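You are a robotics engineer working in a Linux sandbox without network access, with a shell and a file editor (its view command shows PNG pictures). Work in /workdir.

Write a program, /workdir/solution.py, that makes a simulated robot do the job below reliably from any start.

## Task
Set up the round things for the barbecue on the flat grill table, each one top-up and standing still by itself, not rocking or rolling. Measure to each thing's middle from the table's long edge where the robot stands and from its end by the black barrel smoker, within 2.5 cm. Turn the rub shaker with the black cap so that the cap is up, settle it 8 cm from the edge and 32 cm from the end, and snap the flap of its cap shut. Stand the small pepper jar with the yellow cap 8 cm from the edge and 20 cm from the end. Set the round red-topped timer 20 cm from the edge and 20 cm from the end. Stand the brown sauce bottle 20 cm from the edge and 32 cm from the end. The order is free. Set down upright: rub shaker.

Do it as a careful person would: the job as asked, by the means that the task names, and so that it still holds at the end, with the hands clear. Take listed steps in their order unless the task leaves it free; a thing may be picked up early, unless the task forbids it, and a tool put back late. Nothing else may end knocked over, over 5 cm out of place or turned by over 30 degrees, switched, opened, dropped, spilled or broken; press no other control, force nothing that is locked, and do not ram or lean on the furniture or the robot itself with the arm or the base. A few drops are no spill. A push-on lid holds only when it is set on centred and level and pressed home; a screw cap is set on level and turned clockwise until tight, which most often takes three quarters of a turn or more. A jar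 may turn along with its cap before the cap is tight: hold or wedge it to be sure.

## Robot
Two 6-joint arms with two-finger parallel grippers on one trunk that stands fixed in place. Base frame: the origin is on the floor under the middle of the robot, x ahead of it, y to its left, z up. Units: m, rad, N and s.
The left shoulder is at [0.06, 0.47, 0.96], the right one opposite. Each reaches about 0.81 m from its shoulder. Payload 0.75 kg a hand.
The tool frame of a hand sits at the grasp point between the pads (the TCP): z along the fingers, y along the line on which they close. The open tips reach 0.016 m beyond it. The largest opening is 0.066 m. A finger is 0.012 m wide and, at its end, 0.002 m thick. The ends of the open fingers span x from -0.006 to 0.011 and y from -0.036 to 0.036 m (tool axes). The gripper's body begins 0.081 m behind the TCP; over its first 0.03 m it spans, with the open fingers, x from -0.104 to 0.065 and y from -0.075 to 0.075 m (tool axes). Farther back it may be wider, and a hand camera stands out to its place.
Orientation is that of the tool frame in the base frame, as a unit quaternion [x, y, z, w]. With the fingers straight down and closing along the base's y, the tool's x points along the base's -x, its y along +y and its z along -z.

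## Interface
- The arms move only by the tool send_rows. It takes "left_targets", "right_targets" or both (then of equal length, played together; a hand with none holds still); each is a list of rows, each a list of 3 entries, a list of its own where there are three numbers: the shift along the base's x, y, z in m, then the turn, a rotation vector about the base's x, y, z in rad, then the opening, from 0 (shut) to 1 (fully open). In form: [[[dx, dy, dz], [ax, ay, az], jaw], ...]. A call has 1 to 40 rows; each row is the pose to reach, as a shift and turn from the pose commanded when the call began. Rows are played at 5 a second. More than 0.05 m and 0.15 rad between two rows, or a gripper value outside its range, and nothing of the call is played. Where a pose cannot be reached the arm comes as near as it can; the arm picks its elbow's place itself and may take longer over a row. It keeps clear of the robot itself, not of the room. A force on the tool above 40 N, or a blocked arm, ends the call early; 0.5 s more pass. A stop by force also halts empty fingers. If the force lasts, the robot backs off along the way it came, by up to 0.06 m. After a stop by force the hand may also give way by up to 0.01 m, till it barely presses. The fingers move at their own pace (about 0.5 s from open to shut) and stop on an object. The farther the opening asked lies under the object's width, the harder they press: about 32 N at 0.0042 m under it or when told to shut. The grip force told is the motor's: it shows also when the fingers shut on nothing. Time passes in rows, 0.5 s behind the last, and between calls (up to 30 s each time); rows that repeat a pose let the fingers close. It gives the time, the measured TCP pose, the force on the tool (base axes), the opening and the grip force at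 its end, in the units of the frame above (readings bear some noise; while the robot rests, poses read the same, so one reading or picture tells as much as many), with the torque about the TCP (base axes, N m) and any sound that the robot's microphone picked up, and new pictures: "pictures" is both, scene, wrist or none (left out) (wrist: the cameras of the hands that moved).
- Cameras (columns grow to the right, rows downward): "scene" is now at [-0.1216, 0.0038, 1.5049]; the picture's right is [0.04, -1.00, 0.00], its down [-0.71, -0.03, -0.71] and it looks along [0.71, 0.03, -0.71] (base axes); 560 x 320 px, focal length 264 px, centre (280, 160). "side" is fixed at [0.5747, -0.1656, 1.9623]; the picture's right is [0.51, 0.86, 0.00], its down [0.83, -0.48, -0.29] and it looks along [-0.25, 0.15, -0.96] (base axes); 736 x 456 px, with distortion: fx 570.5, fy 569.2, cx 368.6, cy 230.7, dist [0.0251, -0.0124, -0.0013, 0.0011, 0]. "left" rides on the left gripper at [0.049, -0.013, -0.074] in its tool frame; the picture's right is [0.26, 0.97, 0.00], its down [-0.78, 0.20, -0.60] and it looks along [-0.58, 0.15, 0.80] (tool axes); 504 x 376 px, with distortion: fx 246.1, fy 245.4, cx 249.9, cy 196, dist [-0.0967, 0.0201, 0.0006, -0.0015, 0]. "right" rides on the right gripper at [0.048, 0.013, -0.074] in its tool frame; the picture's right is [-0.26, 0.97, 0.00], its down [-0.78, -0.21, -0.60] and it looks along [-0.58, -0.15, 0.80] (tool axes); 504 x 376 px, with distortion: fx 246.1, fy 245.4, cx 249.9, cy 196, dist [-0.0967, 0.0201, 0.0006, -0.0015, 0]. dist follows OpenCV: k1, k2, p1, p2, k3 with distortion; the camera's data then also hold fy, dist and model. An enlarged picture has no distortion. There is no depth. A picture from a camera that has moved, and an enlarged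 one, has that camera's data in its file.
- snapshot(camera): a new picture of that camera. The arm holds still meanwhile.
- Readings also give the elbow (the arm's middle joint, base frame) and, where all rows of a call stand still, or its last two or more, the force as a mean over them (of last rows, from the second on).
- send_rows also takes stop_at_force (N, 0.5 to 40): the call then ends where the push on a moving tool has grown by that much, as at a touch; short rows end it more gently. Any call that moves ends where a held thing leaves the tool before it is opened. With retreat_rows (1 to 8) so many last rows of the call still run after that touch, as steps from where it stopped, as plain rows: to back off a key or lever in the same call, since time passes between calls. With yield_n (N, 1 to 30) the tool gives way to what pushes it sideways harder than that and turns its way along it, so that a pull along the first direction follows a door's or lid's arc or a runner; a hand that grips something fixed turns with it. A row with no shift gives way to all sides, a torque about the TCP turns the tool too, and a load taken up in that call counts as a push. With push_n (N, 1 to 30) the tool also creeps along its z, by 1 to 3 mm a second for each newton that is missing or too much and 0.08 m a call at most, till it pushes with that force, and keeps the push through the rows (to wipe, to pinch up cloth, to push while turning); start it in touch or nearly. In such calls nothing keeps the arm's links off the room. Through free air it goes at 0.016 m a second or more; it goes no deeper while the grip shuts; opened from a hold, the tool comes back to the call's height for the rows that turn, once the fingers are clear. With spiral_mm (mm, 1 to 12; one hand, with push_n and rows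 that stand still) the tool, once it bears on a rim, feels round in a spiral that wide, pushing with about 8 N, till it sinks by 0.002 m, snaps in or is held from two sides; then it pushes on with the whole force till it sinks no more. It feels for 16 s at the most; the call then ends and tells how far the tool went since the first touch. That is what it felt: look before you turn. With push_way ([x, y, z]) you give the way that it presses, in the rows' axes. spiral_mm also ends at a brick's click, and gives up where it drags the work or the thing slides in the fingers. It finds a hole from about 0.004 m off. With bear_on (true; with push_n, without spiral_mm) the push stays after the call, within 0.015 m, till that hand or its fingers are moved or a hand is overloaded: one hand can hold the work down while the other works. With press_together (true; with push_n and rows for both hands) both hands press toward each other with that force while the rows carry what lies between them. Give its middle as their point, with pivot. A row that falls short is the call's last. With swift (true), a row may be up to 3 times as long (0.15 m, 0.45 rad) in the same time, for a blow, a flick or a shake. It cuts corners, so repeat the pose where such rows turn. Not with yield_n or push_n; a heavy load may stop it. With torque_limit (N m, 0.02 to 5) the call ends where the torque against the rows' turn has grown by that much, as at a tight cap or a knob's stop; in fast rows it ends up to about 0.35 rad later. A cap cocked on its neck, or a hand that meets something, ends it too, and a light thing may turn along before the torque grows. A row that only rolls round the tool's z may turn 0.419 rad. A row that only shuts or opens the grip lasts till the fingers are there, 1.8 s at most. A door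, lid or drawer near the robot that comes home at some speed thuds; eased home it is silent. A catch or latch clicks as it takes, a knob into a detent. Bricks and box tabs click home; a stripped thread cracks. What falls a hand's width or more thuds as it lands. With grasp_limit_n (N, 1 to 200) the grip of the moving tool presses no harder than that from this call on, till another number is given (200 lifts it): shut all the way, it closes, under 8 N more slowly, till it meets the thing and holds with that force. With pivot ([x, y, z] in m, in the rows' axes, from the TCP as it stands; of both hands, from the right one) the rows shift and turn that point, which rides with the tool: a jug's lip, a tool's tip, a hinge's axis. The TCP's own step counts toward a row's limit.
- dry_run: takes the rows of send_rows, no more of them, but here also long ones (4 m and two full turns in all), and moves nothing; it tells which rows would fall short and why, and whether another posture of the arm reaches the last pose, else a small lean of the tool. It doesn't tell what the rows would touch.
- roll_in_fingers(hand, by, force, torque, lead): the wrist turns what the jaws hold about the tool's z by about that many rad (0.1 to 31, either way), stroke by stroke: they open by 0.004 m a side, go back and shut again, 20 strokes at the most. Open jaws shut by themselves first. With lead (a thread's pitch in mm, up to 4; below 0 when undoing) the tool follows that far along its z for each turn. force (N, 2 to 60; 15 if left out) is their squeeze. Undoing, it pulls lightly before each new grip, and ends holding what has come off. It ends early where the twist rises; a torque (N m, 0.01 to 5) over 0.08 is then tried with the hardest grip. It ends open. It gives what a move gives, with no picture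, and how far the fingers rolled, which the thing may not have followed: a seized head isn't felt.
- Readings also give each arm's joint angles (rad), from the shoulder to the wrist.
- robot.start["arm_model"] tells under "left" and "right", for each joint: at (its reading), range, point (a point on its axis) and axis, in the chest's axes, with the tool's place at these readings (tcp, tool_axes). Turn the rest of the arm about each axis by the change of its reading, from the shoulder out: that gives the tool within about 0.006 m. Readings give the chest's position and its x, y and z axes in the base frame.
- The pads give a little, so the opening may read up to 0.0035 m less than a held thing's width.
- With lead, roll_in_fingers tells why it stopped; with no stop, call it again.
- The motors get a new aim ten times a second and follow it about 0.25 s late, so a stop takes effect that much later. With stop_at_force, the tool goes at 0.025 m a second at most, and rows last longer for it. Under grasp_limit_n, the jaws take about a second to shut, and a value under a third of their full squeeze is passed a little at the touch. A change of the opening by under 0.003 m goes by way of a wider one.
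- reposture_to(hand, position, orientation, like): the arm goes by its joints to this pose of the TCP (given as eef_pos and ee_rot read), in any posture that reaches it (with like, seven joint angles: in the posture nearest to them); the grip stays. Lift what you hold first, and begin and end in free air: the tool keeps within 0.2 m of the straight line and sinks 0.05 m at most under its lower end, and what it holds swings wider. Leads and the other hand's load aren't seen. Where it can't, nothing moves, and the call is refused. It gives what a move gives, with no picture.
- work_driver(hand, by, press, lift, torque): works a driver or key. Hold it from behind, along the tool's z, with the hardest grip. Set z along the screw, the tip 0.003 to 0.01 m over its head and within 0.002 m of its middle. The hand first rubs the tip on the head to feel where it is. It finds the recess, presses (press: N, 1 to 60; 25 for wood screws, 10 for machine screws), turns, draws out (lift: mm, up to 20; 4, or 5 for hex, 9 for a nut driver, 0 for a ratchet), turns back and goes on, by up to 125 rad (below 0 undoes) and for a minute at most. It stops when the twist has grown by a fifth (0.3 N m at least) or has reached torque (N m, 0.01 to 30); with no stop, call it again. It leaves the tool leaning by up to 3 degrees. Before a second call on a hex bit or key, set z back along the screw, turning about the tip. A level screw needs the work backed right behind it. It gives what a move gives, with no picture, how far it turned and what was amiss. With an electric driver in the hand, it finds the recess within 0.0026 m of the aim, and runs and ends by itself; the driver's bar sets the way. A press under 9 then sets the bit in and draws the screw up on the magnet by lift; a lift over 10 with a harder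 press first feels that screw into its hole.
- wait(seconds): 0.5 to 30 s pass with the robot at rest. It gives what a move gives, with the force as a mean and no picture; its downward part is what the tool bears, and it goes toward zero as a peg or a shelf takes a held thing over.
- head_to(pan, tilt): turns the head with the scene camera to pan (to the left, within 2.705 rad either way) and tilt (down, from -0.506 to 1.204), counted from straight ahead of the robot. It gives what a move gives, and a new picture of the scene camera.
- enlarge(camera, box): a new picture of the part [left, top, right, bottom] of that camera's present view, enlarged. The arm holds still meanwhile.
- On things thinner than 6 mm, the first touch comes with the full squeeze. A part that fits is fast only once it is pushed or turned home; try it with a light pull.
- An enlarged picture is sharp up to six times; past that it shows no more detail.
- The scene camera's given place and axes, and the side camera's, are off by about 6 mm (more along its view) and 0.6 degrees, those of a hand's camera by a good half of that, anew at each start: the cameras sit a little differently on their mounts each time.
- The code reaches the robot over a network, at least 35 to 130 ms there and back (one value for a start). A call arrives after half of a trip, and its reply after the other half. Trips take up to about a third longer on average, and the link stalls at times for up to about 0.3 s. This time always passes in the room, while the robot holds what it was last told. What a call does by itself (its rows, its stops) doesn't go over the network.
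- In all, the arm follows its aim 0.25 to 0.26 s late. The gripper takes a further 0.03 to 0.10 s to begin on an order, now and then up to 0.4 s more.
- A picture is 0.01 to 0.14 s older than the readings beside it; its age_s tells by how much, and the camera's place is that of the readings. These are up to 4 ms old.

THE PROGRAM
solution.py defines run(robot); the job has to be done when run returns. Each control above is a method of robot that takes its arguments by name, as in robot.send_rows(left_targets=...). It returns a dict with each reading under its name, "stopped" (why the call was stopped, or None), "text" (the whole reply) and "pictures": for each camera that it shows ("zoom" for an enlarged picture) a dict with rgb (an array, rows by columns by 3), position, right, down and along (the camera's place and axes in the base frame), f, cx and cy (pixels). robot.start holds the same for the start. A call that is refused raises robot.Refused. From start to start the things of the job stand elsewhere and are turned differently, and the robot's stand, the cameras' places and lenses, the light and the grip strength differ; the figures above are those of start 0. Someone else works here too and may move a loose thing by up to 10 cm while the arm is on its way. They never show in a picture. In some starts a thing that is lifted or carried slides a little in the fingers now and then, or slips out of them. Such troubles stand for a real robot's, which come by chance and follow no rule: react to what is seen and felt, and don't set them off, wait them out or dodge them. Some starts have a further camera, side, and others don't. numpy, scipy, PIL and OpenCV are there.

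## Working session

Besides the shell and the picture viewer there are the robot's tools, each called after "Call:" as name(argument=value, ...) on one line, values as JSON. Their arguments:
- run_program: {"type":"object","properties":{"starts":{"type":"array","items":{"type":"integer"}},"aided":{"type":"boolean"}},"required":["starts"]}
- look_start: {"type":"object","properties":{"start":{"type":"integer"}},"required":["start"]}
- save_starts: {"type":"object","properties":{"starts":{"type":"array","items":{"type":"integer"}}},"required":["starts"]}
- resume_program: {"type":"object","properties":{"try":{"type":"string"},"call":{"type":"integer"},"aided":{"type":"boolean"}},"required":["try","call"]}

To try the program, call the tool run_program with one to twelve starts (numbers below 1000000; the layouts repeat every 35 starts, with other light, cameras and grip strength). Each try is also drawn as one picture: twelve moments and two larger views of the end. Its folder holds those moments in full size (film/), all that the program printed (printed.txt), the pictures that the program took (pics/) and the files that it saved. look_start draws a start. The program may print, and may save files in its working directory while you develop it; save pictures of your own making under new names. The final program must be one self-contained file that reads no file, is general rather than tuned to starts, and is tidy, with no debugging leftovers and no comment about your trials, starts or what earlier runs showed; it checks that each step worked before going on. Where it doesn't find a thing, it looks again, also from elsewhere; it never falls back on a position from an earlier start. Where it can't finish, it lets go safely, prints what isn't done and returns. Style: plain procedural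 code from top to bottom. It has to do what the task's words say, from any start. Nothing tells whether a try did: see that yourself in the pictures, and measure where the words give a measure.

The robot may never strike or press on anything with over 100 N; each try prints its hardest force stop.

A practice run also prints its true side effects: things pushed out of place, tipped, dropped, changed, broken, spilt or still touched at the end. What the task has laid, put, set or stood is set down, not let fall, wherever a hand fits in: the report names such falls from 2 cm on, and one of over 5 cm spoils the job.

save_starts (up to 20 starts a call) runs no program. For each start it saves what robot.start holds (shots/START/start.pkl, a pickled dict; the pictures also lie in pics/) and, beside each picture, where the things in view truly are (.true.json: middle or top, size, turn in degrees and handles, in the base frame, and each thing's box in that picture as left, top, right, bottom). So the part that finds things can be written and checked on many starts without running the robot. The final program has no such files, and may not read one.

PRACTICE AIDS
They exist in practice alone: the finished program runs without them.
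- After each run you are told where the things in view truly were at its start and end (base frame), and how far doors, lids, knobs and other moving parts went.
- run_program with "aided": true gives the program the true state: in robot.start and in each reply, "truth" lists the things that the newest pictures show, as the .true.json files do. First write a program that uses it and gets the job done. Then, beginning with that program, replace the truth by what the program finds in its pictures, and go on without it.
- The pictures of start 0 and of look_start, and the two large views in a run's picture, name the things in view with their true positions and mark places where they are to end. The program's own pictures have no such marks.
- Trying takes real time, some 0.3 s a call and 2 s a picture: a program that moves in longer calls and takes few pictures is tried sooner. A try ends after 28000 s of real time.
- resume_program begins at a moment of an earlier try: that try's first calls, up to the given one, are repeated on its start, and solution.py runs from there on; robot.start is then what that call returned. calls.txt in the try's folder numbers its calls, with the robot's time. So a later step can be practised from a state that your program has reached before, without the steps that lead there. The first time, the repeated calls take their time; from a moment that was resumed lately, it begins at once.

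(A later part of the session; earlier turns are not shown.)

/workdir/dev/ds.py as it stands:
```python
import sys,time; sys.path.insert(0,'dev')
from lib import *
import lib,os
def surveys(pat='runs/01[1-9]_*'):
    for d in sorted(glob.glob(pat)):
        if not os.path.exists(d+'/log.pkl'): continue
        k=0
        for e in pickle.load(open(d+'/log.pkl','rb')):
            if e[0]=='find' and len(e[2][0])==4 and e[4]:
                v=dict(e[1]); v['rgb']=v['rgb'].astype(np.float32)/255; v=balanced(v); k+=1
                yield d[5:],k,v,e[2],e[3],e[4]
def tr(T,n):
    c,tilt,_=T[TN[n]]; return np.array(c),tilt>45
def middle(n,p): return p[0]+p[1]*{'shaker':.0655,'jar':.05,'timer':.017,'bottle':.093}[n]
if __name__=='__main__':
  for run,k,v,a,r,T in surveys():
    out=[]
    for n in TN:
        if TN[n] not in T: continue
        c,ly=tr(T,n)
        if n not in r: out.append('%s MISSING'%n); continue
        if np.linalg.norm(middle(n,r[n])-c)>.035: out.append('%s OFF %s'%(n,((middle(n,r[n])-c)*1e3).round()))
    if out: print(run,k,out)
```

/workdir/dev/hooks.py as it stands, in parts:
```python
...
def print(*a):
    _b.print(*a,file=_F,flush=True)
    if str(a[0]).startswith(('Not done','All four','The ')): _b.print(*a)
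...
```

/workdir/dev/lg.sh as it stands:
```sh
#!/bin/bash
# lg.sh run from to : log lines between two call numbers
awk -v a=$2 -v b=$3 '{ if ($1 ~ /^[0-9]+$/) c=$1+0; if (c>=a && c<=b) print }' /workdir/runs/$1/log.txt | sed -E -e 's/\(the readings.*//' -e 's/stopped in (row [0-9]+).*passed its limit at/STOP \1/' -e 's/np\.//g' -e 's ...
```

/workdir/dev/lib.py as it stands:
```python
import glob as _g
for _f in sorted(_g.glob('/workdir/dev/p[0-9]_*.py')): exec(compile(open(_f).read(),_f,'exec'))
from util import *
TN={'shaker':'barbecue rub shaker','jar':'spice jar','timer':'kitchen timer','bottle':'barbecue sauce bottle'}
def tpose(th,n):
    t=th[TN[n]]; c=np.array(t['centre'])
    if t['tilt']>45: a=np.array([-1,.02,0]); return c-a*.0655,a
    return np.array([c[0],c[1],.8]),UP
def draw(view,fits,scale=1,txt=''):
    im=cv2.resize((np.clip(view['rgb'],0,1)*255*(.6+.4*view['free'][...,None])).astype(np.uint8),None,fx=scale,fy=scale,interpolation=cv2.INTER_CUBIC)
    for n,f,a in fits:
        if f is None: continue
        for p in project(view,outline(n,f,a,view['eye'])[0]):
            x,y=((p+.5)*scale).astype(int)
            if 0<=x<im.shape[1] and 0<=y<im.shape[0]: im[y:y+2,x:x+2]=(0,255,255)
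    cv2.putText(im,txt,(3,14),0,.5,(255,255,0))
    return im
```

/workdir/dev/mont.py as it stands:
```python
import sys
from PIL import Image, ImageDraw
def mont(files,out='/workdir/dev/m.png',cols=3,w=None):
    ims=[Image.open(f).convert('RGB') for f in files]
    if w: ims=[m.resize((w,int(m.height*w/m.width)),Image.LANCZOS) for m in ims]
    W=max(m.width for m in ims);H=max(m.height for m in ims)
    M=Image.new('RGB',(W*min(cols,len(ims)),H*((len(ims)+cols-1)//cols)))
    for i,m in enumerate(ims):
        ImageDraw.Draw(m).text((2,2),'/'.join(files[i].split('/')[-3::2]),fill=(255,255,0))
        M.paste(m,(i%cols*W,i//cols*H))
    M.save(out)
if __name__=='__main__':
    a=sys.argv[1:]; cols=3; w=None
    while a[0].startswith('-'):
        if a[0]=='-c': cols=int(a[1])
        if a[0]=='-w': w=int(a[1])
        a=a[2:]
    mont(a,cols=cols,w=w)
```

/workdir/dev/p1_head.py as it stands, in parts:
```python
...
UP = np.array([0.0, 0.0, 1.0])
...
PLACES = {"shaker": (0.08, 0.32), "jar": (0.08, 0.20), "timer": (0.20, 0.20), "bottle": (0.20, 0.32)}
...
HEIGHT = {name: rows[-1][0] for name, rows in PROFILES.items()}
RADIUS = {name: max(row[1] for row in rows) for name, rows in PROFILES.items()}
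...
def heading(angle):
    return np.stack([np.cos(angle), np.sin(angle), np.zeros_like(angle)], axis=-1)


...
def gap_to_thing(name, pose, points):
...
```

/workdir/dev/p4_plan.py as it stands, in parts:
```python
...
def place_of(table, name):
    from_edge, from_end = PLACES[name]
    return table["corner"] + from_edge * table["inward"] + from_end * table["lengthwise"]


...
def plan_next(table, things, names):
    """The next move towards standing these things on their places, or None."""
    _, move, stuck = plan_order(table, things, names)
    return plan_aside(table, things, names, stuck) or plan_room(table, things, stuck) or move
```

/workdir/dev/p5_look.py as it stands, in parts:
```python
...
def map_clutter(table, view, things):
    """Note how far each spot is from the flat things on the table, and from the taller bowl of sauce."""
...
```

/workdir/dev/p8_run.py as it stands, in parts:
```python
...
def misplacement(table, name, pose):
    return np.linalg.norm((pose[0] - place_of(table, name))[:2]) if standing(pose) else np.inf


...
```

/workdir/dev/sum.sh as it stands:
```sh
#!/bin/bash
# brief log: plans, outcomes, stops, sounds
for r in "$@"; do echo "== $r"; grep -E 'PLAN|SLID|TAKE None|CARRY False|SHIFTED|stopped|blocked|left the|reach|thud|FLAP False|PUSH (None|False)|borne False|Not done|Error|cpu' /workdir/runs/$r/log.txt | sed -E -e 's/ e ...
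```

```bash
cd /workdir; cat > dev/t19.py <<'E'
from ds import *
for run,k,v,a,r,T in surveys('runs/016_start3'): pass
table={'corner': np.array([ 0.1927, -0.2805,  0.8   ]), 'inward': np.array([ 1.   , -0.002,  0.   ]), 'lengthwise': np.array([ 0.002,  1.   , -0.   ]), 'failed': [],'last':{}}
things=dict(r); map_clutter(table,v,things)
def sim(things):
  for i in range(8):
    names=[n for n in things if misplacement(table,n,things[n])>.012]
    t=time.time(); m=plan_next(table,things,names)
    if not m: print('  end',names,'%.1fs'%(time.time()-t)); break
    print('  ',names,m['name'],m['hand'],'%.1f'%m['cost'],(m['spot']-table['corner'])[:2].round(2),'%.1fs'%(time.time()-t),flush=True); things[m['name']]=(m['spot'],UP)
sim(dict(things))
rng=np.random.default_rng(0)
for j in range(14):
    th={n:(place_of(table,n),UP) for n in PLACES}; n=list(PLACES)[j%4]
    while True:
        ax=heading(np.array(rng.uniform(0,6.3))); f=place_of(table,n)+np.append(rng.uniform(-.05,.05,2),RADIUS[n])
        core=f+np.linspace(0,HEIGHT[n],8)[:,None]*ax
        if all(gap_to_thing(o,p,core).min()>RADIUS[n] for o,p in th.items() if o!=n) and (core-table['corner'])[:,0].min()>0: break
    th[n]=(f,ax); print(n,ax.round(1)); sim(th)
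E
timeout 570 python3 dev/t19.py
```

```text
   ['shaker'] bottle left 0.8 [0.36 0.31] 1.5s
   ['bottle', 'shaker'] shaker left 0.7 [0.08 0.32] 2.2s
   ['bottle'] bottle left 0.5 [0.2  0.32] 1.0s
  end [] 0.0s
shaker [ 0.6 -0.8  0. ]
   ['shaker'] jar right 3.3 [0.25 0.09] 1.7s
   ['shaker', 'jar'] bottle left 0.4 [0.3  0.36] 7.5s
   ['shaker', 'jar', 'bottle'] shaker right 7.3 [0.08 0.32] 1.4s
   ['jar', 'bottle'] jar right 0.5 [0.08 0.2 ] 0.8s
   ['bottle'] bottle left 0.4 [0.2  0.32] 0.4s
  end [] 0.0s
jar [-0.3  1.   0. ]
  end ['jar'] 0.6s
timer [0.7 0.7 0. ]
   ['timer'] bottle left 0.5 [0.36 0.42] 1.4s
   ['timer', 'bottle'] jar right 0.3 [0.08 0.09] 1.3s
   ['jar', 'timer', 'bottle'] jar right 0.3 [0.08 0.2 ] 2.8s
   ['timer', 'bottle'] jar right 0.3 [0.08 0.09] 1.7s
   ['jar', 'timer', 'bottle'] jar right 0.3 [0.08 0.2 ] 2.3s
   ['timer', 'bottle'] jar right 0.3 [0.08 0.09] 1.4s
   ['jar', 'timer', 'bottle'] jar right 0.3 [0.08 0.2 ] 2.8s
   ['timer', 'bottle'] jar right 0.3 [0.08 0.09] 1.4s
bottle [ 1.  -0.1  0. ]
  end ['bottle'] 0.3s
shaker [-0.6  0.8  0. ]
  end ['shaker'] 0.4s
jar [ 0.8 -0.6  0. ]
   ['jar'] jar right 9.4 [0.08 0.2 ] 0.1s
  end [] 0.0s
timer [0.9 0.5 0. ]
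  end ['timer'] 0.5s
bottle [0.1 1.  0. ]
   ['bottle'] bottle left 1.6 [0.2  0.32] 1.1s
  end [] 0.0s
shaker [0.3 1.  0. ]
   ['shaker'] shaker left 8.4 [0.08 0.32] 0.9s
  end [] 0.0s
jar [-0.9  0.4  0. ]
  end ['jar'] 0.6s
timer [ 1.  -0.3  0. ]
   ['timer'] timer right 9.2 [0.2 0.2] 0.2s
  end [] 0.0s
bottle [-0.9  0.5  0. ]
   ['bottle'] shaker right 3.2 [0.08 0.09] 1.0s
   ['shaker', 'bottle'] bottle left 2.9 [0.2  0.32] 0.8s
   ['shaker'] shaker right 3.2 [0.08 0.32] 0.3s
  end [] 0.0s
shaker [0.6 0.8 0. ]
   ['shaker'] shaker left 4.1 [0.08 0.32] 0.5s
  end [] 0.0s
jar [ 0.5 -0.9  0. ]
   ['jar'] jar right 2.0 [0.08 0.2 ] 0.1s
  end [] 0.0s
```

Call:
run_program(starts=[1,3,5,10], aided=true)

```text
start 1: the program crashed; ended at 42 s after 20 calls; force stops 0; side effects: timer is still touched; picture: runs/017_start1/film.png
truly, at the start (base frame, m): barbecue rub shaker middle [0.416, 0.194, 0.834], turned -89.0 degrees; grill table front top [0.38, 0.485, 0.8], turned -90.0 degrees; shaker flap middle [0.334, 0.193, 0.84], turned to 62.0 degrees (shut 0.0, open 130.0); spice jar middle [0.64, -0.08, 0.85], turned -90.0 degrees; kitchen timer middle [0.559, -0.043, 0.817], turned -37.0 degrees; barbecue sauce bottle middle [0.655, 0.099, 0.893], turned -120.0 degrees; black sifter cap middle [0.357, 0.196, 0.834], turned -89.0 degrees
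truly, at the end (base frame, m): barbecue rub shaker middle [0.416, 0.194, 0.834], turned -89.0 degrees; grill table front top [0.38, 0.485, 0.8], turned -90.0 degrees; shaker flap middle [0.334, 0.193, 0.84], turned to 62.0 degrees (shut 0.0, open 130.0); spice jar middle [0.64, -0.08, 0.85], turned -90.0 degrees; kitchen timer middle [0.562, -0.044, 0.842], turned -37.0 degrees; barbecue sauce bottle middle [0.655, 0.099, 0.893], turned -120.0 degrees; dial middle [0.562, -0.044, 0.873], turned to 0.0 degrees (shut 0.0, open 355.0); lid middle [0.64, -0.08, 0.894], turned -90.0 degrees; steel sauce bowl middle [0.74, -0.035, 0.826], turned -90.0 degrees; tongs middle [0.568, -0.236, 0.815], turned -90.0 degrees; sauce flip lid middle [0.655, 0.099, 0.991], turned to -0.0 degrees (shut 0.0, open 150.0); pounded pork cutlet middle [0.676, -0.236, 0.807]; dinner plate middle [0.41, 0.16, 0.812], turned -90.0 degrees; ham slice middle [0.787, -0.187, 0.803], its own corners [[0.737, -0.137, 0.803], [0.737, -0.237, 0.803], [0.837, -0.237, 0.803], [0.837, -0.137, 0.803]], 100% lying open; white prep tray middle [0.785, -0.24, 0.808], turned -90.0 degrees; black sifter cap middle [0.357, 0.196, 0.834], turned -89.0 degrees
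truly, parts that move: shaker flap turns from 0 (shut) to 130 (open) degrees: 62 at the start, 62 to 62 on the way, 62 at the end; dial turns from 0 (shut) to 355 (open) degrees: 0 at the start, 0 to 0 on the way, 0 at the end; sauce flip lid turns from 0 (shut) to 150 (open) degrees: -0 at the start, -0 to -0 on the way, -0 at the end
Traceback (most recent call last):
  File "solution.py", line 1416, in run
    try: _run(_Proxy(robot))
         ~~~~^^^^^^^^^^^^^^^
  File "solution.py", line 1320, in run
    set_up(robot, state, undone)
    ~~~~~~^^^^^^^^^^^^^^^^^^^^^^
  File "solution.py", line 1306, in set_up
    arrived = move_thing(robot, state, table, things, move)
  File "solution.py", line 1386, in move_thing
    _pl(move); return _mt(robot,state,table,things,move)
                      ~~~^^^^^^^^^^^^^^^^^^^^^^^^^^^^^^^
  File "solution.py", line 1134, in move_thing
    arrived = bool(grip) and carry(robot, state, table, things, move, grip)
                             ~~~~~^^^^^^^^^^^^^^^^^^^^^^^^^^^^^^^^^^^^^^^^^
  File "solution.py", line 1343, in w
    r=orig(*a,**k); fn(r,*a,**k); return r
  File "solution.py", line 1105, in carry
    if not has_slid(robot, state, hand, name, grip) and leg > 0:
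           ~~~~~~~~^^^^^^^^^^^^^^^^^^^^^^^^^^^^^^^^
  File "solution.py", line 1343, in w
    r=orig(*a,**k); fn(r,*a,**k); return r
  File "solution.py", line 1069, in has_slid
    stayed, moved = find_held(view, name, *pose, 0.002), find_held(view, name, *pose, 0.045)
                                                         ~~~~~~~~~^^^^^^^^^^^^^^^^^^^^^^^^^^
  File "solution.py", line 1343, in w
    r=orig(*a,**k); fn(r,*a,**k); return r
  File "solution.py", line 349, in find_held
    return best_fit(view, name, feet[..., 0], turns @ axis, [0.01, 0.002, 0.01, 0.03, 0.1, 0.03], 5, reach / 4)
  File "solution.py", line 303, in best_fit
    foot, axis, support = refine(view, name, feet[i], axes[i], spread)
                          ~~~~~~^^^^^^^^^^^^^^^^^^^^^^^^^^^^^^^^^^^^^^
  File "solution.py", line 284, in refine
    offsets, evidence, motion, shown = edge_evidence(
                                       ~~~~~~~~~~~~~^
  File "solution.py", line 245, in edge_evidence
    points, tangents, across, before, behind = edges
    ^^^^^^^^^^^^^^^^^^^^^^^^^^^^^^^^^^^^^^^^
ValueError: not enough values to unpack (expected 5, got 0)

start 3: the program ran to its end; ended at 478 s after 252 calls; force stops 1, the hardest at 49 N; side effects: none; picture: runs/017_start3/film.png
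truly, at the start (base frame, m): barbecue rub shaker middle [0.366, 0.294, 0.834], turned -89.0 degrees; grill table front top [0.33, 0.585, 0.8], turned -90.0 degrees; shaker flap middle [0.284, 0.293, 0.84], turned to 62.0 degrees (shut 0.0, open 130.0); spice jar middle [0.563, 0.036, 0.85], turned -85.0 degrees; kitchen timer middle [0.46, 0.061, 0.817], turned -11.0 degrees; barbecue sauce bottle middle [0.551, 0.127, 0.893], turned -13.0 degrees; sauce flip lid middle [0.551, 0.126, 0.991], turned to -0.0 degrees (shut 0.0, open 150.0); black sifter cap middle [0.307, 0.296, 0.834], turned -89.0 degrees; dinner plate middle [0.36, 0.26, 0.812], turned -90.0 degrees; smoker lid middle [0.599, -0.561, 0.872], turned to -0.0 degrees (shut 0.0, open 102.0); dial middle [0.46, 0.061, 0.848], turned to 0.0 degrees (shut 0.0, open 355.0)
truly, at the end (base frame, m): barbecue rub shaker middle [0.281, 0.043, 0.865], turned 44.0 degrees; grill table front top [0.33, 0.585, 0.8], turned -90.0 degrees; shaker flap middle [0.292, 0.049, 0.936], turned to -0.0 degrees (shut 0.0, open 130.0); spice jar middle [0.289, -0.082, 0.85], turned -28.0 degrees; kitchen timer middle [0.398, -0.079, 0.817], turned -13.0 degrees; barbecue sauce bottle middle [0.403, 0.035, 0.893], turned -33.0 degrees; dinner plate middle [0.37, 0.261, 0.812], turned -90.0 degrees; smoker lid middle [0.599, -0.561, 0.872], turned to -0.0 degrees (shut 0.0, open 102.0)
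truly, parts that move: shaker flap turns from 0 (shut) to 130 (open) degrees: 62 at the start, -0 to 62.1 on the way, -0 at the end; sauce flip lid turns from 0 (shut) to 150 (open) degrees: -0 at the start, -0 to -0 on the way, -0 at the end; smoker lid turns from 0 (shut) to 102 (open) degrees: -0 at the start, -0 to -0 on the way, -0 at the end; dial turns from 0 (shut) to 355 (open) degrees: 0 at the start, 0 to 0 on the way, 0 at the end
All four things stand on their places, flap shut.

start 5: the program ran to its end; ended at 327 s after 170 calls; force stops 0; side effects: none; picture: runs/017_start5/film.png
truly, at the start (base frame, m): barbecue rub shaker middle [0.366, 0.144, 0.834], turned -89.0 degrees; grill table front top [0.33, 0.435, 0.8], turned -90.0 degrees; shaker flap middle [0.284, 0.143, 0.84], turned to 62.0 degrees (shut 0.0, open 130.0); spice jar middle [0.483, -0.078, 0.85], turned 139.0 degrees; kitchen timer middle [0.57, -0.049, 0.817], turned -13.0 degrees; barbecue sauce bottle middle [0.618, 0.054, 0.893], turned 103.0 degrees
truly, at the end (base frame, m): barbecue rub shaker middle [0.276, -0.105, 0.865], turned 51.0 degrees; grill table front top [0.33, 0.435, 0.8], turned -90.0 degrees; shaker flap middle [0.287, -0.098, 0.936], turned to -0.0 degrees (shut 0.0, open 130.0); spice jar middle [0.283, -0.229, 0.85], turned 139.0 degrees; kitchen timer middle [0.397, -0.223, 0.817], turned 128.0 degrees; barbecue sauce bottle middle [0.396, -0.108, 0.893], turned 62.0 degrees; lid middle [0.283, -0.229, 0.894], turned 139.0 degrees; dial middle [0.397, -0.223, 0.848], turned to 0.0 degrees (shut 0.0, open 355.0); sauce flip lid middle [0.396, -0.109, 0.991], turned to -0.0 degrees (shut 0.0, open 150.0); black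 sifter cap middle [0.276, -0.105, 0.925], turned 51.0 degrees
truly, parts that move: shaker flap turns from 0 (shut) to 130 (open) degrees: 62 at the start, -0 to 62 on the way, -0 at the end; dial turns from 0 (shut) to 355 (open) degrees: 0 at the start, 0 to 0 on the way, 0 at the end; sauce flip lid turns from 0 (shut) to 150 (open) degrees: -0 at the start, -0 to -0 on the way, -0 at the end
All four things stand on their places, flap shut.

start 10: the program ran to its end; ended at 484 s after 255 calls; force stops 0; side effects: none; picture: runs/017_start10/film.png
truly, at the start (base frame, m): barbecue rub shaker middle [0.366, 0.144, 0.834], turned -89.0 degrees; grill table front top [0.33, 0.435, 0.8], turned -90.0 degrees; shaker flap middle [0.284, 0.143, 0.84], turned to 62.0 degrees (shut 0.0, open 130.0); spice jar middle [0.582, -0.121, 0.85], turned 93.0 degrees; kitchen timer middle [0.461, -0.083, 0.817], turned 145.0 degrees; barbecue sauce bottle middle [0.551, 0.068, 0.893], turned -168.0 degrees
truly, at the end (base frame, m): barbecue rub shaker middle [0.278, -0.109, 0.865], turned 77.0 degrees; grill table front top [0.33, 0.435, 0.8], turned -90.0 degrees; shaker flap middle [0.285, -0.099, 0.936], turned to -0.0 degrees (shut 0.0, open 130.0); spice jar middle [0.284, -0.224, 0.85], turned 94.0 degrees; kitchen timer middle [0.396, -0.233, 0.817], turned 150.0 degrees; barbecue sauce bottle middle [0.403, -0.115, 0.893], turned -171.0 degrees; lid middle [0.284, -0.224, 0.894], turned 94.0 degrees; dial middle [0.396, -0.233, 0.848], turned to 0.0 degrees (shut 0.0, open 355.0); sauce flip lid middle [0.403, -0.114, 0.991], turned to -0.0 degrees (shut 0.0, open 150.0); black sifter cap middle [0.278, -0.109, 0.925], turned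 77.0 degrees; tongs middle [0.518, -0.286, 0.815], turned -90.0 degrees
truly, parts that move: shaker flap turns from 0 (shut) to 130 (open) degrees: 62 at the start, -0 to 62 on the way, -0 at the end; dial turns from 0 (shut) to 355 (open) degrees: 0 at the start, 0 to 0 on the way, 0 at the end; sauce flip lid turns from 0 (shut) to 150 (open) degrees: -0 at the start, -0 to -0 on the way, -0 at the end
All four things stand on their places, flap shut.
```

```bash
cd /workdir; dev/sum.sh 017_start3 017_start5 017_start10; for r in 017_start1 017_start3 017_start5 017_start10; do echo $r; grep -E ' held ' runs/$r/log.txt | paste - - | sed -E 's/ +/ /g; s/[0-9]+ held [a-z]+//2' ; done
```

```text
== 017_start3
PLAN timer/l c0.6 sl0.95 az-30>-30 [ 0.3941 -0.081 0.8 ]
PLAN jar/r c3.9 sl0.70 az60>110 [ 0.2741 -0.0811 0.8 ]
PLAN shaker/l c3.6 sl0.25 az-43>-140 [0.274 0.0389 0.8 ]
SLID
CARRY False
PLAN shaker/l c4.7 sl0.40 az25>-140 [0.274 0.0389 0.8 ]
112 mv l [0.3739 0.2877 0.8318] F [-4.0, 2.3, 3.6] w 0.065 STOP row 5 49 N 
SLID
PLAN bottle/l c0.5 sl0.65 az-90>-110 [0.394 0.039 0.8 ]
PLAN shaker/r c0.5 sl0.70 az0>0 [0.274 0.0389 0.8 ]
PUSH False
FLAP False
cpu 56
== 017_start5
PLAN jar/r c0.4 sl0.85 az-10>-10 [ 0.2813 -0.2287 0.8 ]
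PLAN timer/r c4.2 sl1.10 az40>180 [ 0.4013 -0.2297 0.8 ]
PLAN shaker/l c3.0 sl0.40 az-2>-120 [ 0.2823 -0.1087 0.8 ]
PLAN bottle/l c0.7 sl0.50 az-50>-90 [ 0.4023 -0.1097 0.8 ]
cpu 45
== 017_start10
PLAN timer/r c0.5 sl0.95 az-20>-20 [ 0.4003 -0.2286 0.8 ]
PLAN jar/r c0.6 sl0.85 az0>0 [ 0.2803 -0.2276 0.8 ]
PLAN bottle/l c0.5 sl0.65 az-50>-50 [ 0.4013 -0.1086 0.8 ]
PLAN bottle/l c0.3 sl0.65 az-50>-50 [ 0.4013 -0.1086 0.8 ]
PLAN shaker/l c3.1 sl0.40 az-1>-90 [ 0.2813 -0.1076 0.8 ]
PLAN shaker/r c0.5 sl0.70 az-30>-30 [ 0.2813 -0.1076 0.8 ]
PUSH False
FLAP False
cpu 58
017_start1
20 held timer 0.44 turn 2.6 slide -0.7 aside -1.4	
017_start3
21 held timer 0.47 turn 3.6 slide -2.6 aside -0.6	 0.48 turn 4.6 slide -3.0 aside 0.9
25 held timer 0.43 turn 3.6 slide -2.5 aside -0.6	 0.42 turn 5.2 slide -3.2 aside 3.4
53 held jar 0.38 turn 1.0 slide 0.9 aside -0.7	 0.34 turn 45.7 slide 11.5 aside 0.9
58 held jar 0.45 turn -0.5 slide -1.1 aside 1.1	 0.45 turn -1.6 slide -0.7 aside 0.1
83 held shaker 0.50 turn 0.6 slide -0.9 aside 1.7	 0.57 turn 44.2 slide -34.3 aside 11.3
118 held shaker 0.57 turn -0.2 slide -12.3 aside 10.8	 0.56 turn -0.2 slide -12.3 aside 10.9
122 held shaker 0.41 turn -0.6 slide -0.7 aside 0.8	 0.39 turn -0.8 slide -0.8 aside 0.9
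151 held bottle 0.39 turn 1.7 slide -1.6 aside 0.5	 0.40 turn -8.8 slide -3.0 aside 6.2
157 held bottle 0.43 turn 0.4 slide -1.3 aside 0.5	 0.43 turn 0.4 slide -1.3 aside 0.5
188 held shaker 0.48 turn 0.2 slide -0.2 aside -0.2	 0.48 turn 0.2 slide -0.2 aside -0.2
193 held shaker 0.50 turn 1.2 slide -0.1 aside -0.6	 0.50 turn 1.2 slide -0.1 aside -0.6
017_start5
20 held jar 0.57 turn 0.0 slide 0.6 aside 0.7	 0.57 turn 0.0 slide 0.6 aside 0.7
24 held jar 0.43 turn 0.3 slide 0.6 aside 0.5	 0.43 turn 0.3 slide 0.6 aside 0.5
54 held timer 0.45 turn 1.0 slide -3.1 aside -1.9	 0.45 turn 1.0 slide -3.1 aside -1.8
60 held timer 0.50 turn 0.5 slide -3.6 aside -1.1	 0.50 turn 0.6 slide -3.6 aside -1.0
93 held shaker 0.55 turn -0.6 slide -3.7 aside 5.0	 0.55 turn -0.5 slide -3.7 aside 5.0
97 held shaker 0.28 turn -0.8 slide -3.9 aside 5.1	 0.28 turn 42.5 slide -39.1 aside 10.3
127 held bottle 0.32 turn -0.6 slide -2.0 aside -0.1	 0.32 turn -0.6 slide -2.0 aside -0.0
131 held bottle 0.54 turn -1.6 slide -2.2 aside 1.1	 0.54 turn -1.6 slide -2.2 aside 1.1
017_start10
19 held timer 0.50 turn 2.4 slide -0.9 aside -0.6	 0.32 turn 42.7 slide -9.0 aside -13.9
24 held timer 0.51 turn 2.5 slide -0.9 aside -0.5	 0.51 turn 2.4 slide -0.8 aside -0.5
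52 held jar 0.54 turn 0.4 slide 0.5 aside 0.5	 0.53 turn 0.4 slide 0.5 aside 0.4
56 held jar 0.45 turn 0.8 slide 0.7 aside -1.2	 0.44 turn 1.9 slide 0.5 aside -0.4
87 held bottle 0.33 turn 1.5 slide -1.9 aside 0.9	 0.35 turn -15.2 slide -2.4 aside 9.0
91 held bottle 0.37 turn 1.4 slide -1.9 aside 0.7	 0.27 turn -19.3 slide 7.8 aside 10.2
122 held bottle 0.36 turn 1.2 slide -2.1 aside 0.2	 0.31 turn -27.2 slide 2.0 aside 13.6
128 held bottle 0.39 turn 1.3 slide -2.2 aside 0.3	 0.30 turn -14.4 slide 4.4 aside 6.1
155 held shaker 0.48 turn -3.9 slide 1.1 aside -2.2	 0.48 turn -3.9 slide 1.1 aside -2.2
159 held shaker 0.39 turn -3.2 slide 1.3 aside -2.4	 0.33 turn -34.0 slide 24.7 aside 6.6
185 held shaker 0.49 turn 0.5 slide -0.4 aside 0.6	 0.49 turn 0.5 slide -0.4 aside 0.6
190 held shaker 0.46 turn 1.1 slide -0.2 aside 0.0	 0.46 turn 1.1 slide -0.1 aside -0.0
```

```bash
cd /workdir; W=160 dev/lg.sh 017_start3 76 120 | grep -v 'flap\|merged\|find' | cut -c1-140; cd runs; python3 ../dev/mont.py -c 3 -w 504 017_start3/dbg_083_*.jpg 017_start3/dbg_118_*.jpg 017_start3/dbg_053_*.jpg 017_start5/dbg_097_*.jpg 017_start10/dbg_122_*.jpg 017_start10/dbg_159_*.jpg; ls ../dev/m.png m.png 2>/dev/null
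```

```text
77 near shaker 0.59 vs expected [0.7 -1.1 -0. ] axis [-0.989 0.142 0.037]
78 mv l [0.3543 0.3012 0.8646] err [0. 0.3 0.8] lat -0.2 0.3deg F [-7.8, 5.6, 2.8] w 0.066 
79 mv l [0.3589 0.2953 0.8275] err [-3. 1.4 -1.8] lat -1.2 0.7deg F [-9.2, 5.9, 4.6] w 0.066 
 TRUTH rub shaker ((0.367, 0.295, 0.834), 89
80 jaw 0.0 0.0504 [0.3602 0.2935 0.8277] 21.3 
TAKE (([73., 0., 17.]), ([6.5, 0.5, 2.4]), ([4.8, -1.3, 7.9]))
 TRUTH rub shaker ((0.368, 0.293, 0.861), 89
82 mv l [0.3624 0.2925 0.8544] err [2.2 -1. 1.7] lat 0.9 0.3deg F [1.5, 0.6, -12.1] w 0.0504 
83 held shaker 0.50 turn 0.6 slide -0.9 aside 1.7
83 held shaker 0.57 turn 44.2 slide -34.3 aside 11.3
SLID
CARRY False
 TRUTH rub shaker ((0.369, 0.294, 0.858), 89
84 mv l [0.3632 0.2936 0.8517] err [0.8 1.1 1.3] lat -1.1 0.9deg F [1.7, -1.2, 5.3] w 0.0504 
 TRUTH rub shaker ((0.367, 0.293, 0.855), 89
85 mv l [0.3615 0.2923 0.8483] err [-0.9 -0.2 0.6] lat 0.4 0.5deg F [-10.2, 6.9, -0.3] w 0.0504 
 TRUTH rub shaker ((0.369, 0.293, 0.851), 89
86 mv l [0.3623 0.292 0.8443] err [-0.1 -0.5 0. ] lat 0.5 0.5deg F [0.8, -1.8, 6.2] w 0.0504 
 TRUTH rub shaker ((0.368, 0.294, 0.847), 89
87 mv l [0.3617 0.2936 0.8405] err [-0.7 1.1 0.2] lat -1.0 0.1deg F [1.0, -1.4, 5.6] w 0.0504 
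 TRUTH rub shaker ((0.369, 0.294, 0.843), 89
88 mv l [0.3629 0.2936 0.8364] err [0.5 1.1 -0.1] lat -1.2 0.6deg F [1.0, -0.1, 6.3] w 0.0504 
 TRUTH rub shaker ((0.368, 0.292, 0.839), 89
89 mv l [0.3616 0.2913 0.8328] err [-0.8 -1.2 0.4] lat 1.3 0.2deg F [0.9, -0.5, 5.0] w 0.0504 
 TRUTH rub shaker ((0.37, 0.294, 0.836), 89
90 mv l [0.3632 0.2932 0.8297] err [0.8 0.7 0.9] lat -0.7 0.5deg F [0.6, -1.8, 5.9] w 0.0504 
 TRUTH rub shaker ((0.369, 0.293, 0.834), 90
91 mv l [0.3625 0.2919 0.8274] err [0.1 -0.6 1.7] lat 0.7 0.5deg F [-0.2, -0.3, 7.5] w 0.0504 
 TRUTH rub shaker ((0.37, 0.292, 0.834), 89
 TRUTH dinner plate ((0.361, 0.26, 0.812), 0
92 mv l [0.3637 0.2907 0.8269] err [1.3 -1.8 3.5] lat 1.9 0.3deg F [-12.2, 3.4, 11.1] w 0.0502 
 borne True
94 jaw 1.0 0.066 [0.3643 0.2923 0.8276] 0.1 
95 mv l [0.3524 0.2984 0.8924] err [0. -0.8 1.3] lat 0.9 0.2deg F [-0.2, -1.5, -10.7] w 0.066 
97 mv l [0.3059 0.4696 1.1604] err [5.6 -0.4 2.4] lat -0.4 2.5deg F [-7.9, 0.5, -6.8] w 0.066 
98 SURVEY {'bottle': ([147.6, 84.7], True_), 'jar': ([7.2, -2.3], True_), 'timer': ([-2.1, 0.6], True_), 'shaker': ([157.3, 250.1], False_)}
PLAN shaker/l c4.7 sl0.40 az25>-140 [0.274 0.0389 0.8 ]
100 mv l [0.3053 0.2686 0.9537] err [-3.3 1.5 -1.2] lat -1.1 2.1deg F [1.0, -0.1, 6.6] w 0.066 
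102 near shaker 0.50 vs expected [21. 10.8 -0. ] axis [-0.995 0.095 0.035]
103 mv l [0.3487 0.294 0.9005] err [-0.8 1.3 0.5] lat -1.3 0.3deg F [-0.3, -1.9, 6.9] w 0.066 
105 near shaker 0.55 vs expected [-8.7 -7.3 0. ] axis [-0.992 0.122 0.035]
106 mv l [0.3539 0.286 0.8684] err [-0.4 -0.8 -0.2] lat 0.8 0.3deg F [-7.3, 9.6, 1.4] w 0.066 
108 near shaker 0.56 vs expected [-2.6 -2. -0. ] axis [-0.989 0.145 0.031]
109 mv l [0.356 0.286 0.8588] err [-0.3 0.2 0.6] lat -0.3 0.5deg F [-4.6, 6.4, 4.3] w 0.066 
 TRUTH rub shaker ((0.372, 0.292, 0.834), 89
 TRUTH dinner plate ((0.363, 0.259, 0.812), 0
110 mv l [0.3675 0.2901 0.8324] err [-1.9 -1.9 7.2] lat -0.1 0.8deg F [-13.2, 5.0, 21.7] w 0.0647 
 TRUTH rub shaker ((0.379, 0.289, 0.834), 89
 TRUTH dinner plate ((0.37, 0.257, 0.812), 0
111 mv l [0.3744 0.2875 0.8322] err [5. -4.5 7. ] lat 1.6 1.2deg F [-17.4, 7.4, 28.4] w 0.0642 
112 mv l [0.3739 0.2877 0.8318] err [4.5 -4.3 6.6] lat 1.6 1.7deg F [-4.0, 2.3, 3.6] w 0.065 STOP row 5 49 N 
113 mv l [0.3739 0.2878 0.832 ] err [4.5 -4.2 6.8] lat 1.4 1.7deg F [2.3, -2.4, 17.5] w 0.0653 
 TRUTH rub shaker ((0.379, 0.288, 0.834), 89
 TRUTH dinner plate ((0.37, 0.261, 0.812), 0
114 jaw 0.0 0.0502 [0.3731 0.2874 0.8304] 21.7 
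TAKE (([59.3, 0. , 33.3]), ([10. , 0.8, -1.4]), ([3.8, 1.6, 6.6]))
 TRUTH rub shaker ((0.373, 0.294, 0.85), 88
116 mv l [0.3671 0.2936 0.8468] err [-6. 6.2 -8.6] lat -2.9 2.6deg F [-0.3, -0.2, -11.7] w 0.0502 
 TRUTH rub shaker ((0.38, 0.287, 0.859), 90
117 mv l [0.3745 0.2865 0.8554] err [1.4 -0.9 0. ] lat 0.7 0.5deg F [1.1, -0.9, -8.9] w 0.0502 
118 held shaker 0.57 turn -0.2 slide -12.3 aside 10.8
118 held shaker 0.56 turn -0.2 slide -12.3 aside 10.9
SLID
 TRUTH rub shaker ((0.379, 0.288, 0.869), 90
119 mv l [0.3731 0.2871 0.8653] err [-1.4 0.6 -0.3] lat -0.3 0.8deg F [0.7, 0.8, -11.1] w 0.0502 
 TRUTH rub shaker ((0.297, 0.037, 0.918), 3
120 mv l [0.2832 0.0368 0.9187] err [1.7 -0.9 -1.7] lat 1.5 2.2deg F [-5.1, 6.1, 2.8] w 0.0502 
 TRUTH rub shaker ((0.297, 0.038, 0.892), 4
../dev/m.png
```

View /workdir/dev/m.png

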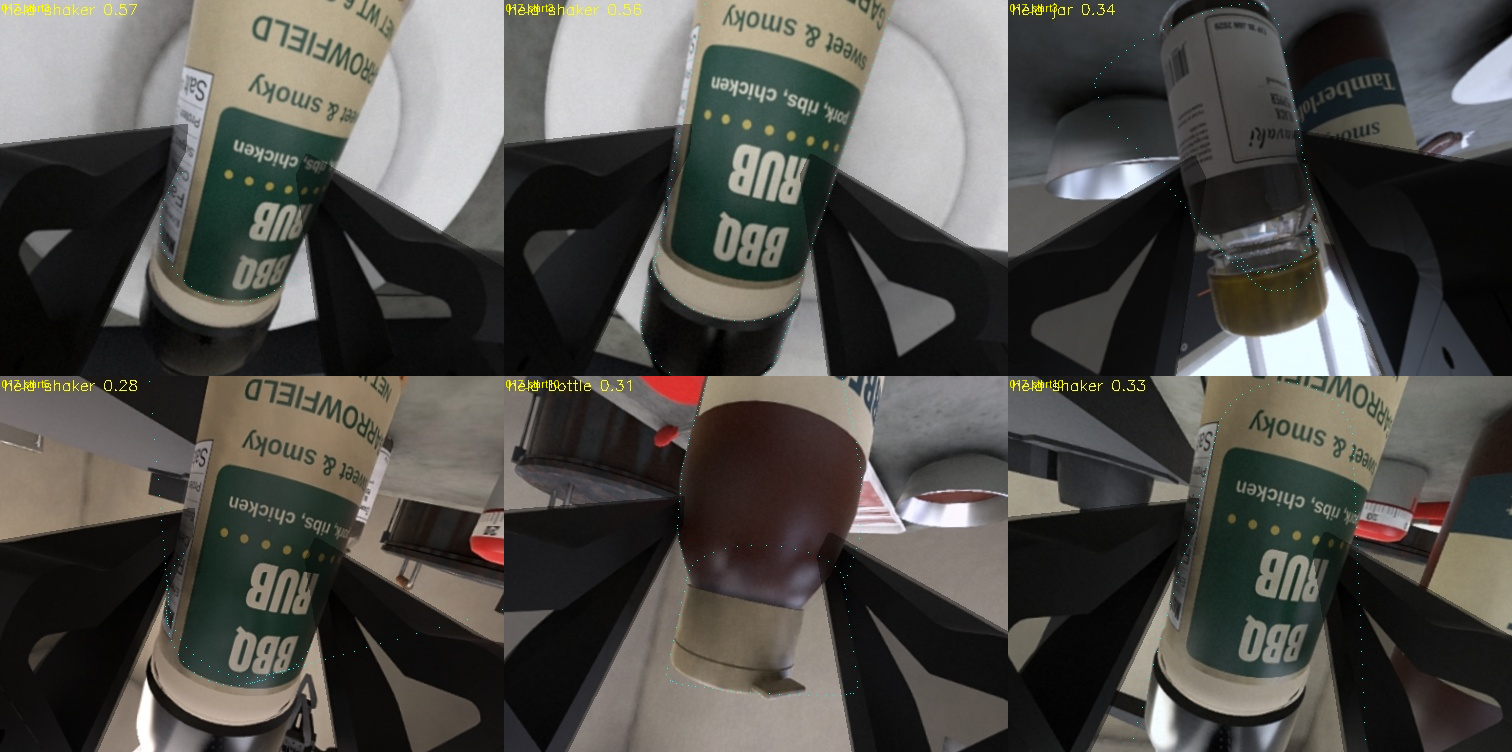

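```bash
cd /workdir; W=150 dev/lg.sh 017_start3 204 260 | grep -E 'CAP|PUSH|FLAP|SOUND|flap|near|borne|SURVEY' | sed 's/, None,//' | head -60; echo; W=150 dev/lg.sh 017_start10 200 260 | grep -E 'CAP|PUSH|FLAP|SOUND|flap|near|borne|SURVEY'| sed 's/, None,//' | head -60
```

```text
204 SURVEY {'bottle': ([0.3, -5.7], True_), 'jar': ([7.2, -2.3], True_), 'timer': ([-2.2, 0.6], True_), 'shaker': ([-0.4, 2.1], True_)}
207 near shaker 0.54 vs expected [14. 10.7 -12.2] axis [-0.075 -0.076 0.994]
 CAP az -109 el 51 holes 2.52 dir 40 hinge 20 0.20
212 near shaker 0.57 vs expected [23.1 9.1 -4.8] axis [-0.066 -0.069 0.995]
214 near shaker 0.56 vs expected [-0.4 1.3 2.6] axis [-0.066 -0.073 0.995]
 TRUTH shaker flap ((0.299, 0.054, 0.948) 60.3)
 borne True
 TRUTH shaker flap ((0.287, 0.046, 0.947) 58.8)
PUSH False
FLAP False
225 SURVEY {'bottle': ([0.3, -5.7], True_), 'jar': ([7.2, -2.3], True_), 'timer': ([-2.1, 0.6], True_), 'shaker': ([0.1, 2.3], True_)}
228 near shaker 0.54 vs expected [13.7 10.3 -12.2] axis [-0.074 -0.073 0.995]
 CAP az -109 el 50 holes 2.50 dir 42 hinge 15 0.18
233 near shaker 0.58 vs expected [23.1 8.7 -5.1] axis [-0.064 -0.069 0.996]
236 near shaker 0.56 vs expected [0.3 1.6 2.2] axis [-0.067 -0.071 0.995]
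 SOUND ['heard: click']
 TRUTH shaker flap ((0.298, 0.051, 0.936) -0.0)
 borne True
PUSH True
249 near shaker 0.57 vs expected [14.7 10.5 -12.1] axis [-0.073 -0.075 0.994]
 CAP az -108 el 50 holes 0.00 dir 0 hinge 20 0.25
FLAP True
252 SURVEY {'bottle': ([0.3, -5.9], True_), 'jar': ([7.2, -2.3], True_), 'timer': ([-2.1, 0.6], True_), 'shaker': ([0.9, 2.4], True_)}
All four things stand on their places, flap shut.

201 SURVEY {'bottle': ([2.6, -6.4], True_), 'jar': ([3.7, 5.3], True_), 'timer': ([-3.8, -4.3], True_), 'shaker': ([-2.2, -2.5], True_)}
204 near shaker 0.57 vs expected [1.4 6.7 -4.2] axis [0.013 -0.027 1. ]
 CAP az -117 el 46 holes 2.83 dir 59 hinge 160 0.14
210 near shaker 0.45 vs expected [-5. 6.2 -7.6] axis [-0.01 -0.045 0.999]
212 near shaker 0.48 vs expected [-2. -1.2 -6.9] axis [-0. -0.021 1. ]
 TRUTH shaker flap ((0.288, -0.091, 0.948) 60.5)
 borne True
PUSH False
FLAP False
227 SURVEY {'bottle': ([2.6, -6.3], True_), 'jar': ([3.6, 5.3], True_), 'timer': ([-3.8, -4.3], True_), 'shaker': ([-1.5, -1.0], True_)}
230 near shaker 0.58 vs expected [0.9 6.6 -4.4] axis [0.013 -0.028 1. ]
 CAP az -118 el 46 holes 2.68 dir 58 hinge 65 0.18
235 near shaker 0.57 vs expected [-9.3 8.5 8. ] axis [-0.005 -0.035 0.999]
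237 near shaker 0.57 vs expected [1.6 2. -4.3] axis [-0.005 -0.036 0.999]
 TRUTH shaker flap ((0.284, -0.1, 0.942) 29.2)
 TRUTH shaker flap ((0.285, -0.099, 0.94) 20.1)
 TRUTH shaker flap ((0.285, -0.099, 0.937) 6.8)
 SOUND ['heard: click']
 TRUTH shaker flap ((0.285, -0.098, 0.936) -0.0)
 borne True
PUSH True
252 near shaker 0.61 vs expected [0.8 7.2 -4.4] axis [0.014 -0.029 0.999]
 CAP az -118 el 46 holes 0.00 dir 0 hinge 60 0.25
FLAP True
255 SURVEY {'bottle': ([2.7, -6.3], True_), 'jar': ([3.6, 5.3], True_), 'timer': ([-3.8, -4.3], True_), 'shaker': ([-1.7, -0.9], True_)}
All four things stand on their places, flap shut.
```

```bash
cd /workdir; W=130 dev/lg.sh 017_start10 208 224 | cut -c1-110; W=130 dev/lg.sh 017_start10 234 244 | cut -c1-110;  W=130 dev/lg.sh 017_start3 211 223 | cut -c1-110; cd runs; python3 ../dev/mont.py -c 3 -w 504 017_start10/dbg_210_*.jpg 017_start10/dbg_212_*.jpg 017_start10/dbg_235_*.jpg 017_start10/dbg_237_*.jpg 017_start3/dbg_212_*.jpg 017_start3/dbg_214_*.jpg
```

```text
208 mv r [0.301 -0.0959 1.0029] err [-4.1 -0.8 -3.6] lat -1.3 2.6deg F [2.0, 2.4, 7.1] w 0.066 
209 mv r [0.3071 -0.0944 1.004 ] err [2. 0.7 -2.5] lat 0.4 0.4deg F [11.3, 18.1, 4.2] w 0.066 
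210 near shaker 0.45 vs expected [-5. 6.2 -7.6] axis [-0.01 -0.045 0.999]
 merged [0.2728 -0.1097 0.9296] [2.2 -0.4 0. ]
211 mv r [0.2986 -0.0948 0.9866] err [-0.2 -0.1 2. ] lat -0.1 0.4deg F [12.6, 16.7, 3.7] w 0.066 
212 near shaker 0.48 vs expected [-2. -1.2 -6.9] axis [-0. -0.021 1. ]
 merged [0.2724 -0.1094 0.9254] [1.8 -0.1 -0.1]
213 jaw 0.0 0.0 [0.2972 -0.0951 0.9862] 16.6 
214 mv r [0.2641 -0.1269 0.986 ] err [1.6 -0.4 4. ] lat 1.0 0.6deg F [10.3, 15.0, 3.0] w 0.0 
215 mv r [0.2619 -0.1263 0.9828] err [-0.6 0.2 0.8] lat -0.5 0.3deg F [2.5, 5.9, 5.7] w 0.0 
216 mv r [0.2622 -0.128 0.9675] err [-0.3 -1.5 1.5] lat 1.1 0.3deg F [0.3, 2.8, 7.0] w 0.0 
217 mv r [0.2646 -0.126 0.9667] err [2.1 0.5 0.7] lat 0.5 0.3deg F [-6.7, -13.4, -3.0] w 0.0 
218 mv r [0.2626 -0.125 0.9643] err [0.1 1.5 -1.7] lat -1.3 0.3deg F [7.2, 11.4, 1.8] w 0.0 
 TRUTH rub shaker ((0.281, -0.104, 0.867), 6
 TRUTH shaker flap ((0.288, -0.091, 0.948), None, 60.5)
219 mv r [0.2761 -0.0998 0.9541] err [1.6 1.1 7.4] lat -0.3 1.0deg F [6.7, 10.0, 19.7] w 0.0 
220 mv r [0.2765 -0.0994 0.9541] err [0.4 0.4 4. ] lat -0.3 0.5deg F [4.8, 9.0, 23.5] w 0.0 
 TRUTH rub shaker ((0.281, -0.105, 0.867), 5
221 mv r [0.276 -0.1006 0.9534] err [-0.1 -0.8 3.3] lat 0.6 0.2deg F [-3.8, -8.6, 32.2] w 0.0 
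 borne True
 TRUTH rub shaker ((0.279, -0.109, 0.865), 0
223 mv r [0.2742 -0.1022 0.9908] err [-1.4 -1.1 -22.5] lat 0.8 2.6deg F [-2.9, -3.3, -7.7] w 0.0 
224 jaw 1.0 0.066 [0.2745 -0.1021 0.9914] 0.0 
PUSH False
234 mv r [0.2591 -0.13 1.0068] err [0.6 -0.1 0.3] lat -0.5 0.3deg F [-8.6, -13.4, -5.7] w 0.066 
235 near shaker 0.57 vs expected [-9.3 8.5 8. ] axis [-0.005 -0.035 0.999]
 merged [0.2698 -0.1043 0.9436] [1.7 -0.2 0. ]
236 mv r [0.249 -0.1243 0.9987] err [0.4 1.2 0.1] lat 0.5 0.5deg F [8.1, 13.3, 2.4] w 0.066 
237 near shaker 0.57 vs expected [1.6 2. -4.3] axis [-0.005 -0.036 0.999]
 merged [0.2714 -0.1041 0.9413] [1.9 0. 1.2]
238 jaw 0.0 0.0 [0.2483 -0.1241 0.9988] 16.6 
239 mv r [0.2661 -0.1197 0.9977] err [0. -1.8 -0.2] lat -1.3 0.2deg F [-7.8, -13.1, -5.4] w 0.0 
240 mv r [0.2671 -0.1171 0.9828] err [1. 0.8 0.9] lat -0.2 0.2deg F [2.3, 2.1, 6.6] w 0.0 
 TRUTH shaker flap ((0.284, -0.1, 0.942), None, 29.2)
241 mv r [0.2774 -0.0912 0.9627] err [-0.6 1. 0.1] lat 1.2 0.6deg F [1.8, 2.6, 6.6] w 0.0 
 TRUTH shaker flap ((0.285, -0.099, 0.94), None, 20.1)
242 mv r [0.2764 -0.0908 0.9597] err [-1. 0.4 1. ] lat 1.0 0.0deg F [2.9, 1.2, 6.6] w 0.0 
 TRUTH shaker flap ((0.285, -0.099, 0.937), None, 6.8)
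243 mv r [0.2783 -0.0918 0.9556] err [0.9 -0.6 -0.1] lat -1.1 0.3deg F [0.4, 3.7, 7.2] w 0.0 
 SOUND ['heard: click']
 TRUTH rub shaker ((0.279, -0.109, 0.866), 0
 TRUTH shaker flap ((0.285, -0.098, 0.936), None, -0.0)
244 mv r [0.2781 -0.0908 0.954 ] err [0.7 0.4 2.4] lat -0.2 0.4deg F [2.4, 2.5, 10.9] w 0.0 
 TRUTH rub shaker ((0.278, -0.109, 0.866), 1
211 mv l [0.2415 0.057 1.0015] err [0.7 -2.9 0.1] lat -2.2 0.8deg F [4.5, -14.8, 0.5] w 0.066 
212 near shaker 0.57 vs expected [23.1 9.1 -4.8] axis [-0.066 -0.069 0.995]
 merged [0.2885 0.0414 0.9292] [3.3 -3.2 -0. ]
213 mv l [0.2547 0.0641 0.979 ] err [-1. 3.7 -0.1] lat 2.7 0.5deg F [-0.1, 1.3, 4.4] w 0.066 
214 near shaker 0.56 vs expected [-0.4 1.3 2.6] axis [-0.066 -0.073 0.995]
 merged [0.288 0.0421 0.9307] [3.5 -3.3 -0.7]
215 jaw 0.0 0.0 [0.2541 0.064 0.9782] 17.0 
216 mv l [0.2728 0.0361 0.9881] err [-0.1 0. 0.6] lat -0.0 0.8deg F [-7.3, 15.9, -4.8] w 0.0 
217 mv l [0.2735 0.0354 0.9724] err [0.6 -0.7 0.9] lat -0.2 0.6deg F [1.1, -2.7, 6.2] w 0.0 
 TRUTH rub shaker ((0.286, 0.047, 0.868), 6
 TRUTH shaker flap ((0.299, 0.054, 0.948), None, 60.3)
218 mv l [0.299 0.0465 0.9516] err [-0.6 0.7 -0.6] lat 0.3 0.2deg F [-0.3, -1.7, 6.4] w 0.0 
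 TRUTH rub shaker ((0.286, 0.045, 0.867), 6
219 mv l [0.299 0.0444 0.9511] err [0. -2.1 3.5] lat -1.5 0.7deg F [2.9, -8.7, 12.1] w 0.0 
 TRUTH rub shaker ((0.286, 0.047, 0.867), 6
220 mv l [0.298 0.0461 0.9508] err [-1. -0.4 3.7] lat -0.6 0.5deg F [1.3, -8.0, 13.6] w 0.0 
 TRUTH rub shaker ((0.286, 0.048, 0.867), 6
 borne True
 TRUTH rub shaker ((0.28, 0.043, 0.865), 0
 TRUTH shaker flap ((0.287, 0.046, 0.947), None, 58.8)
222 mv l [0.2972 0.0488 0.992 ] err [-0.8 0.3 -19.1] lat -1.7 2.5deg F [0.2, 0.5, -6.8] w 0.0 
223 jaw 1.0 0.066 [0.2964 0.048 0.9925] 0.1 
PUSH False
```

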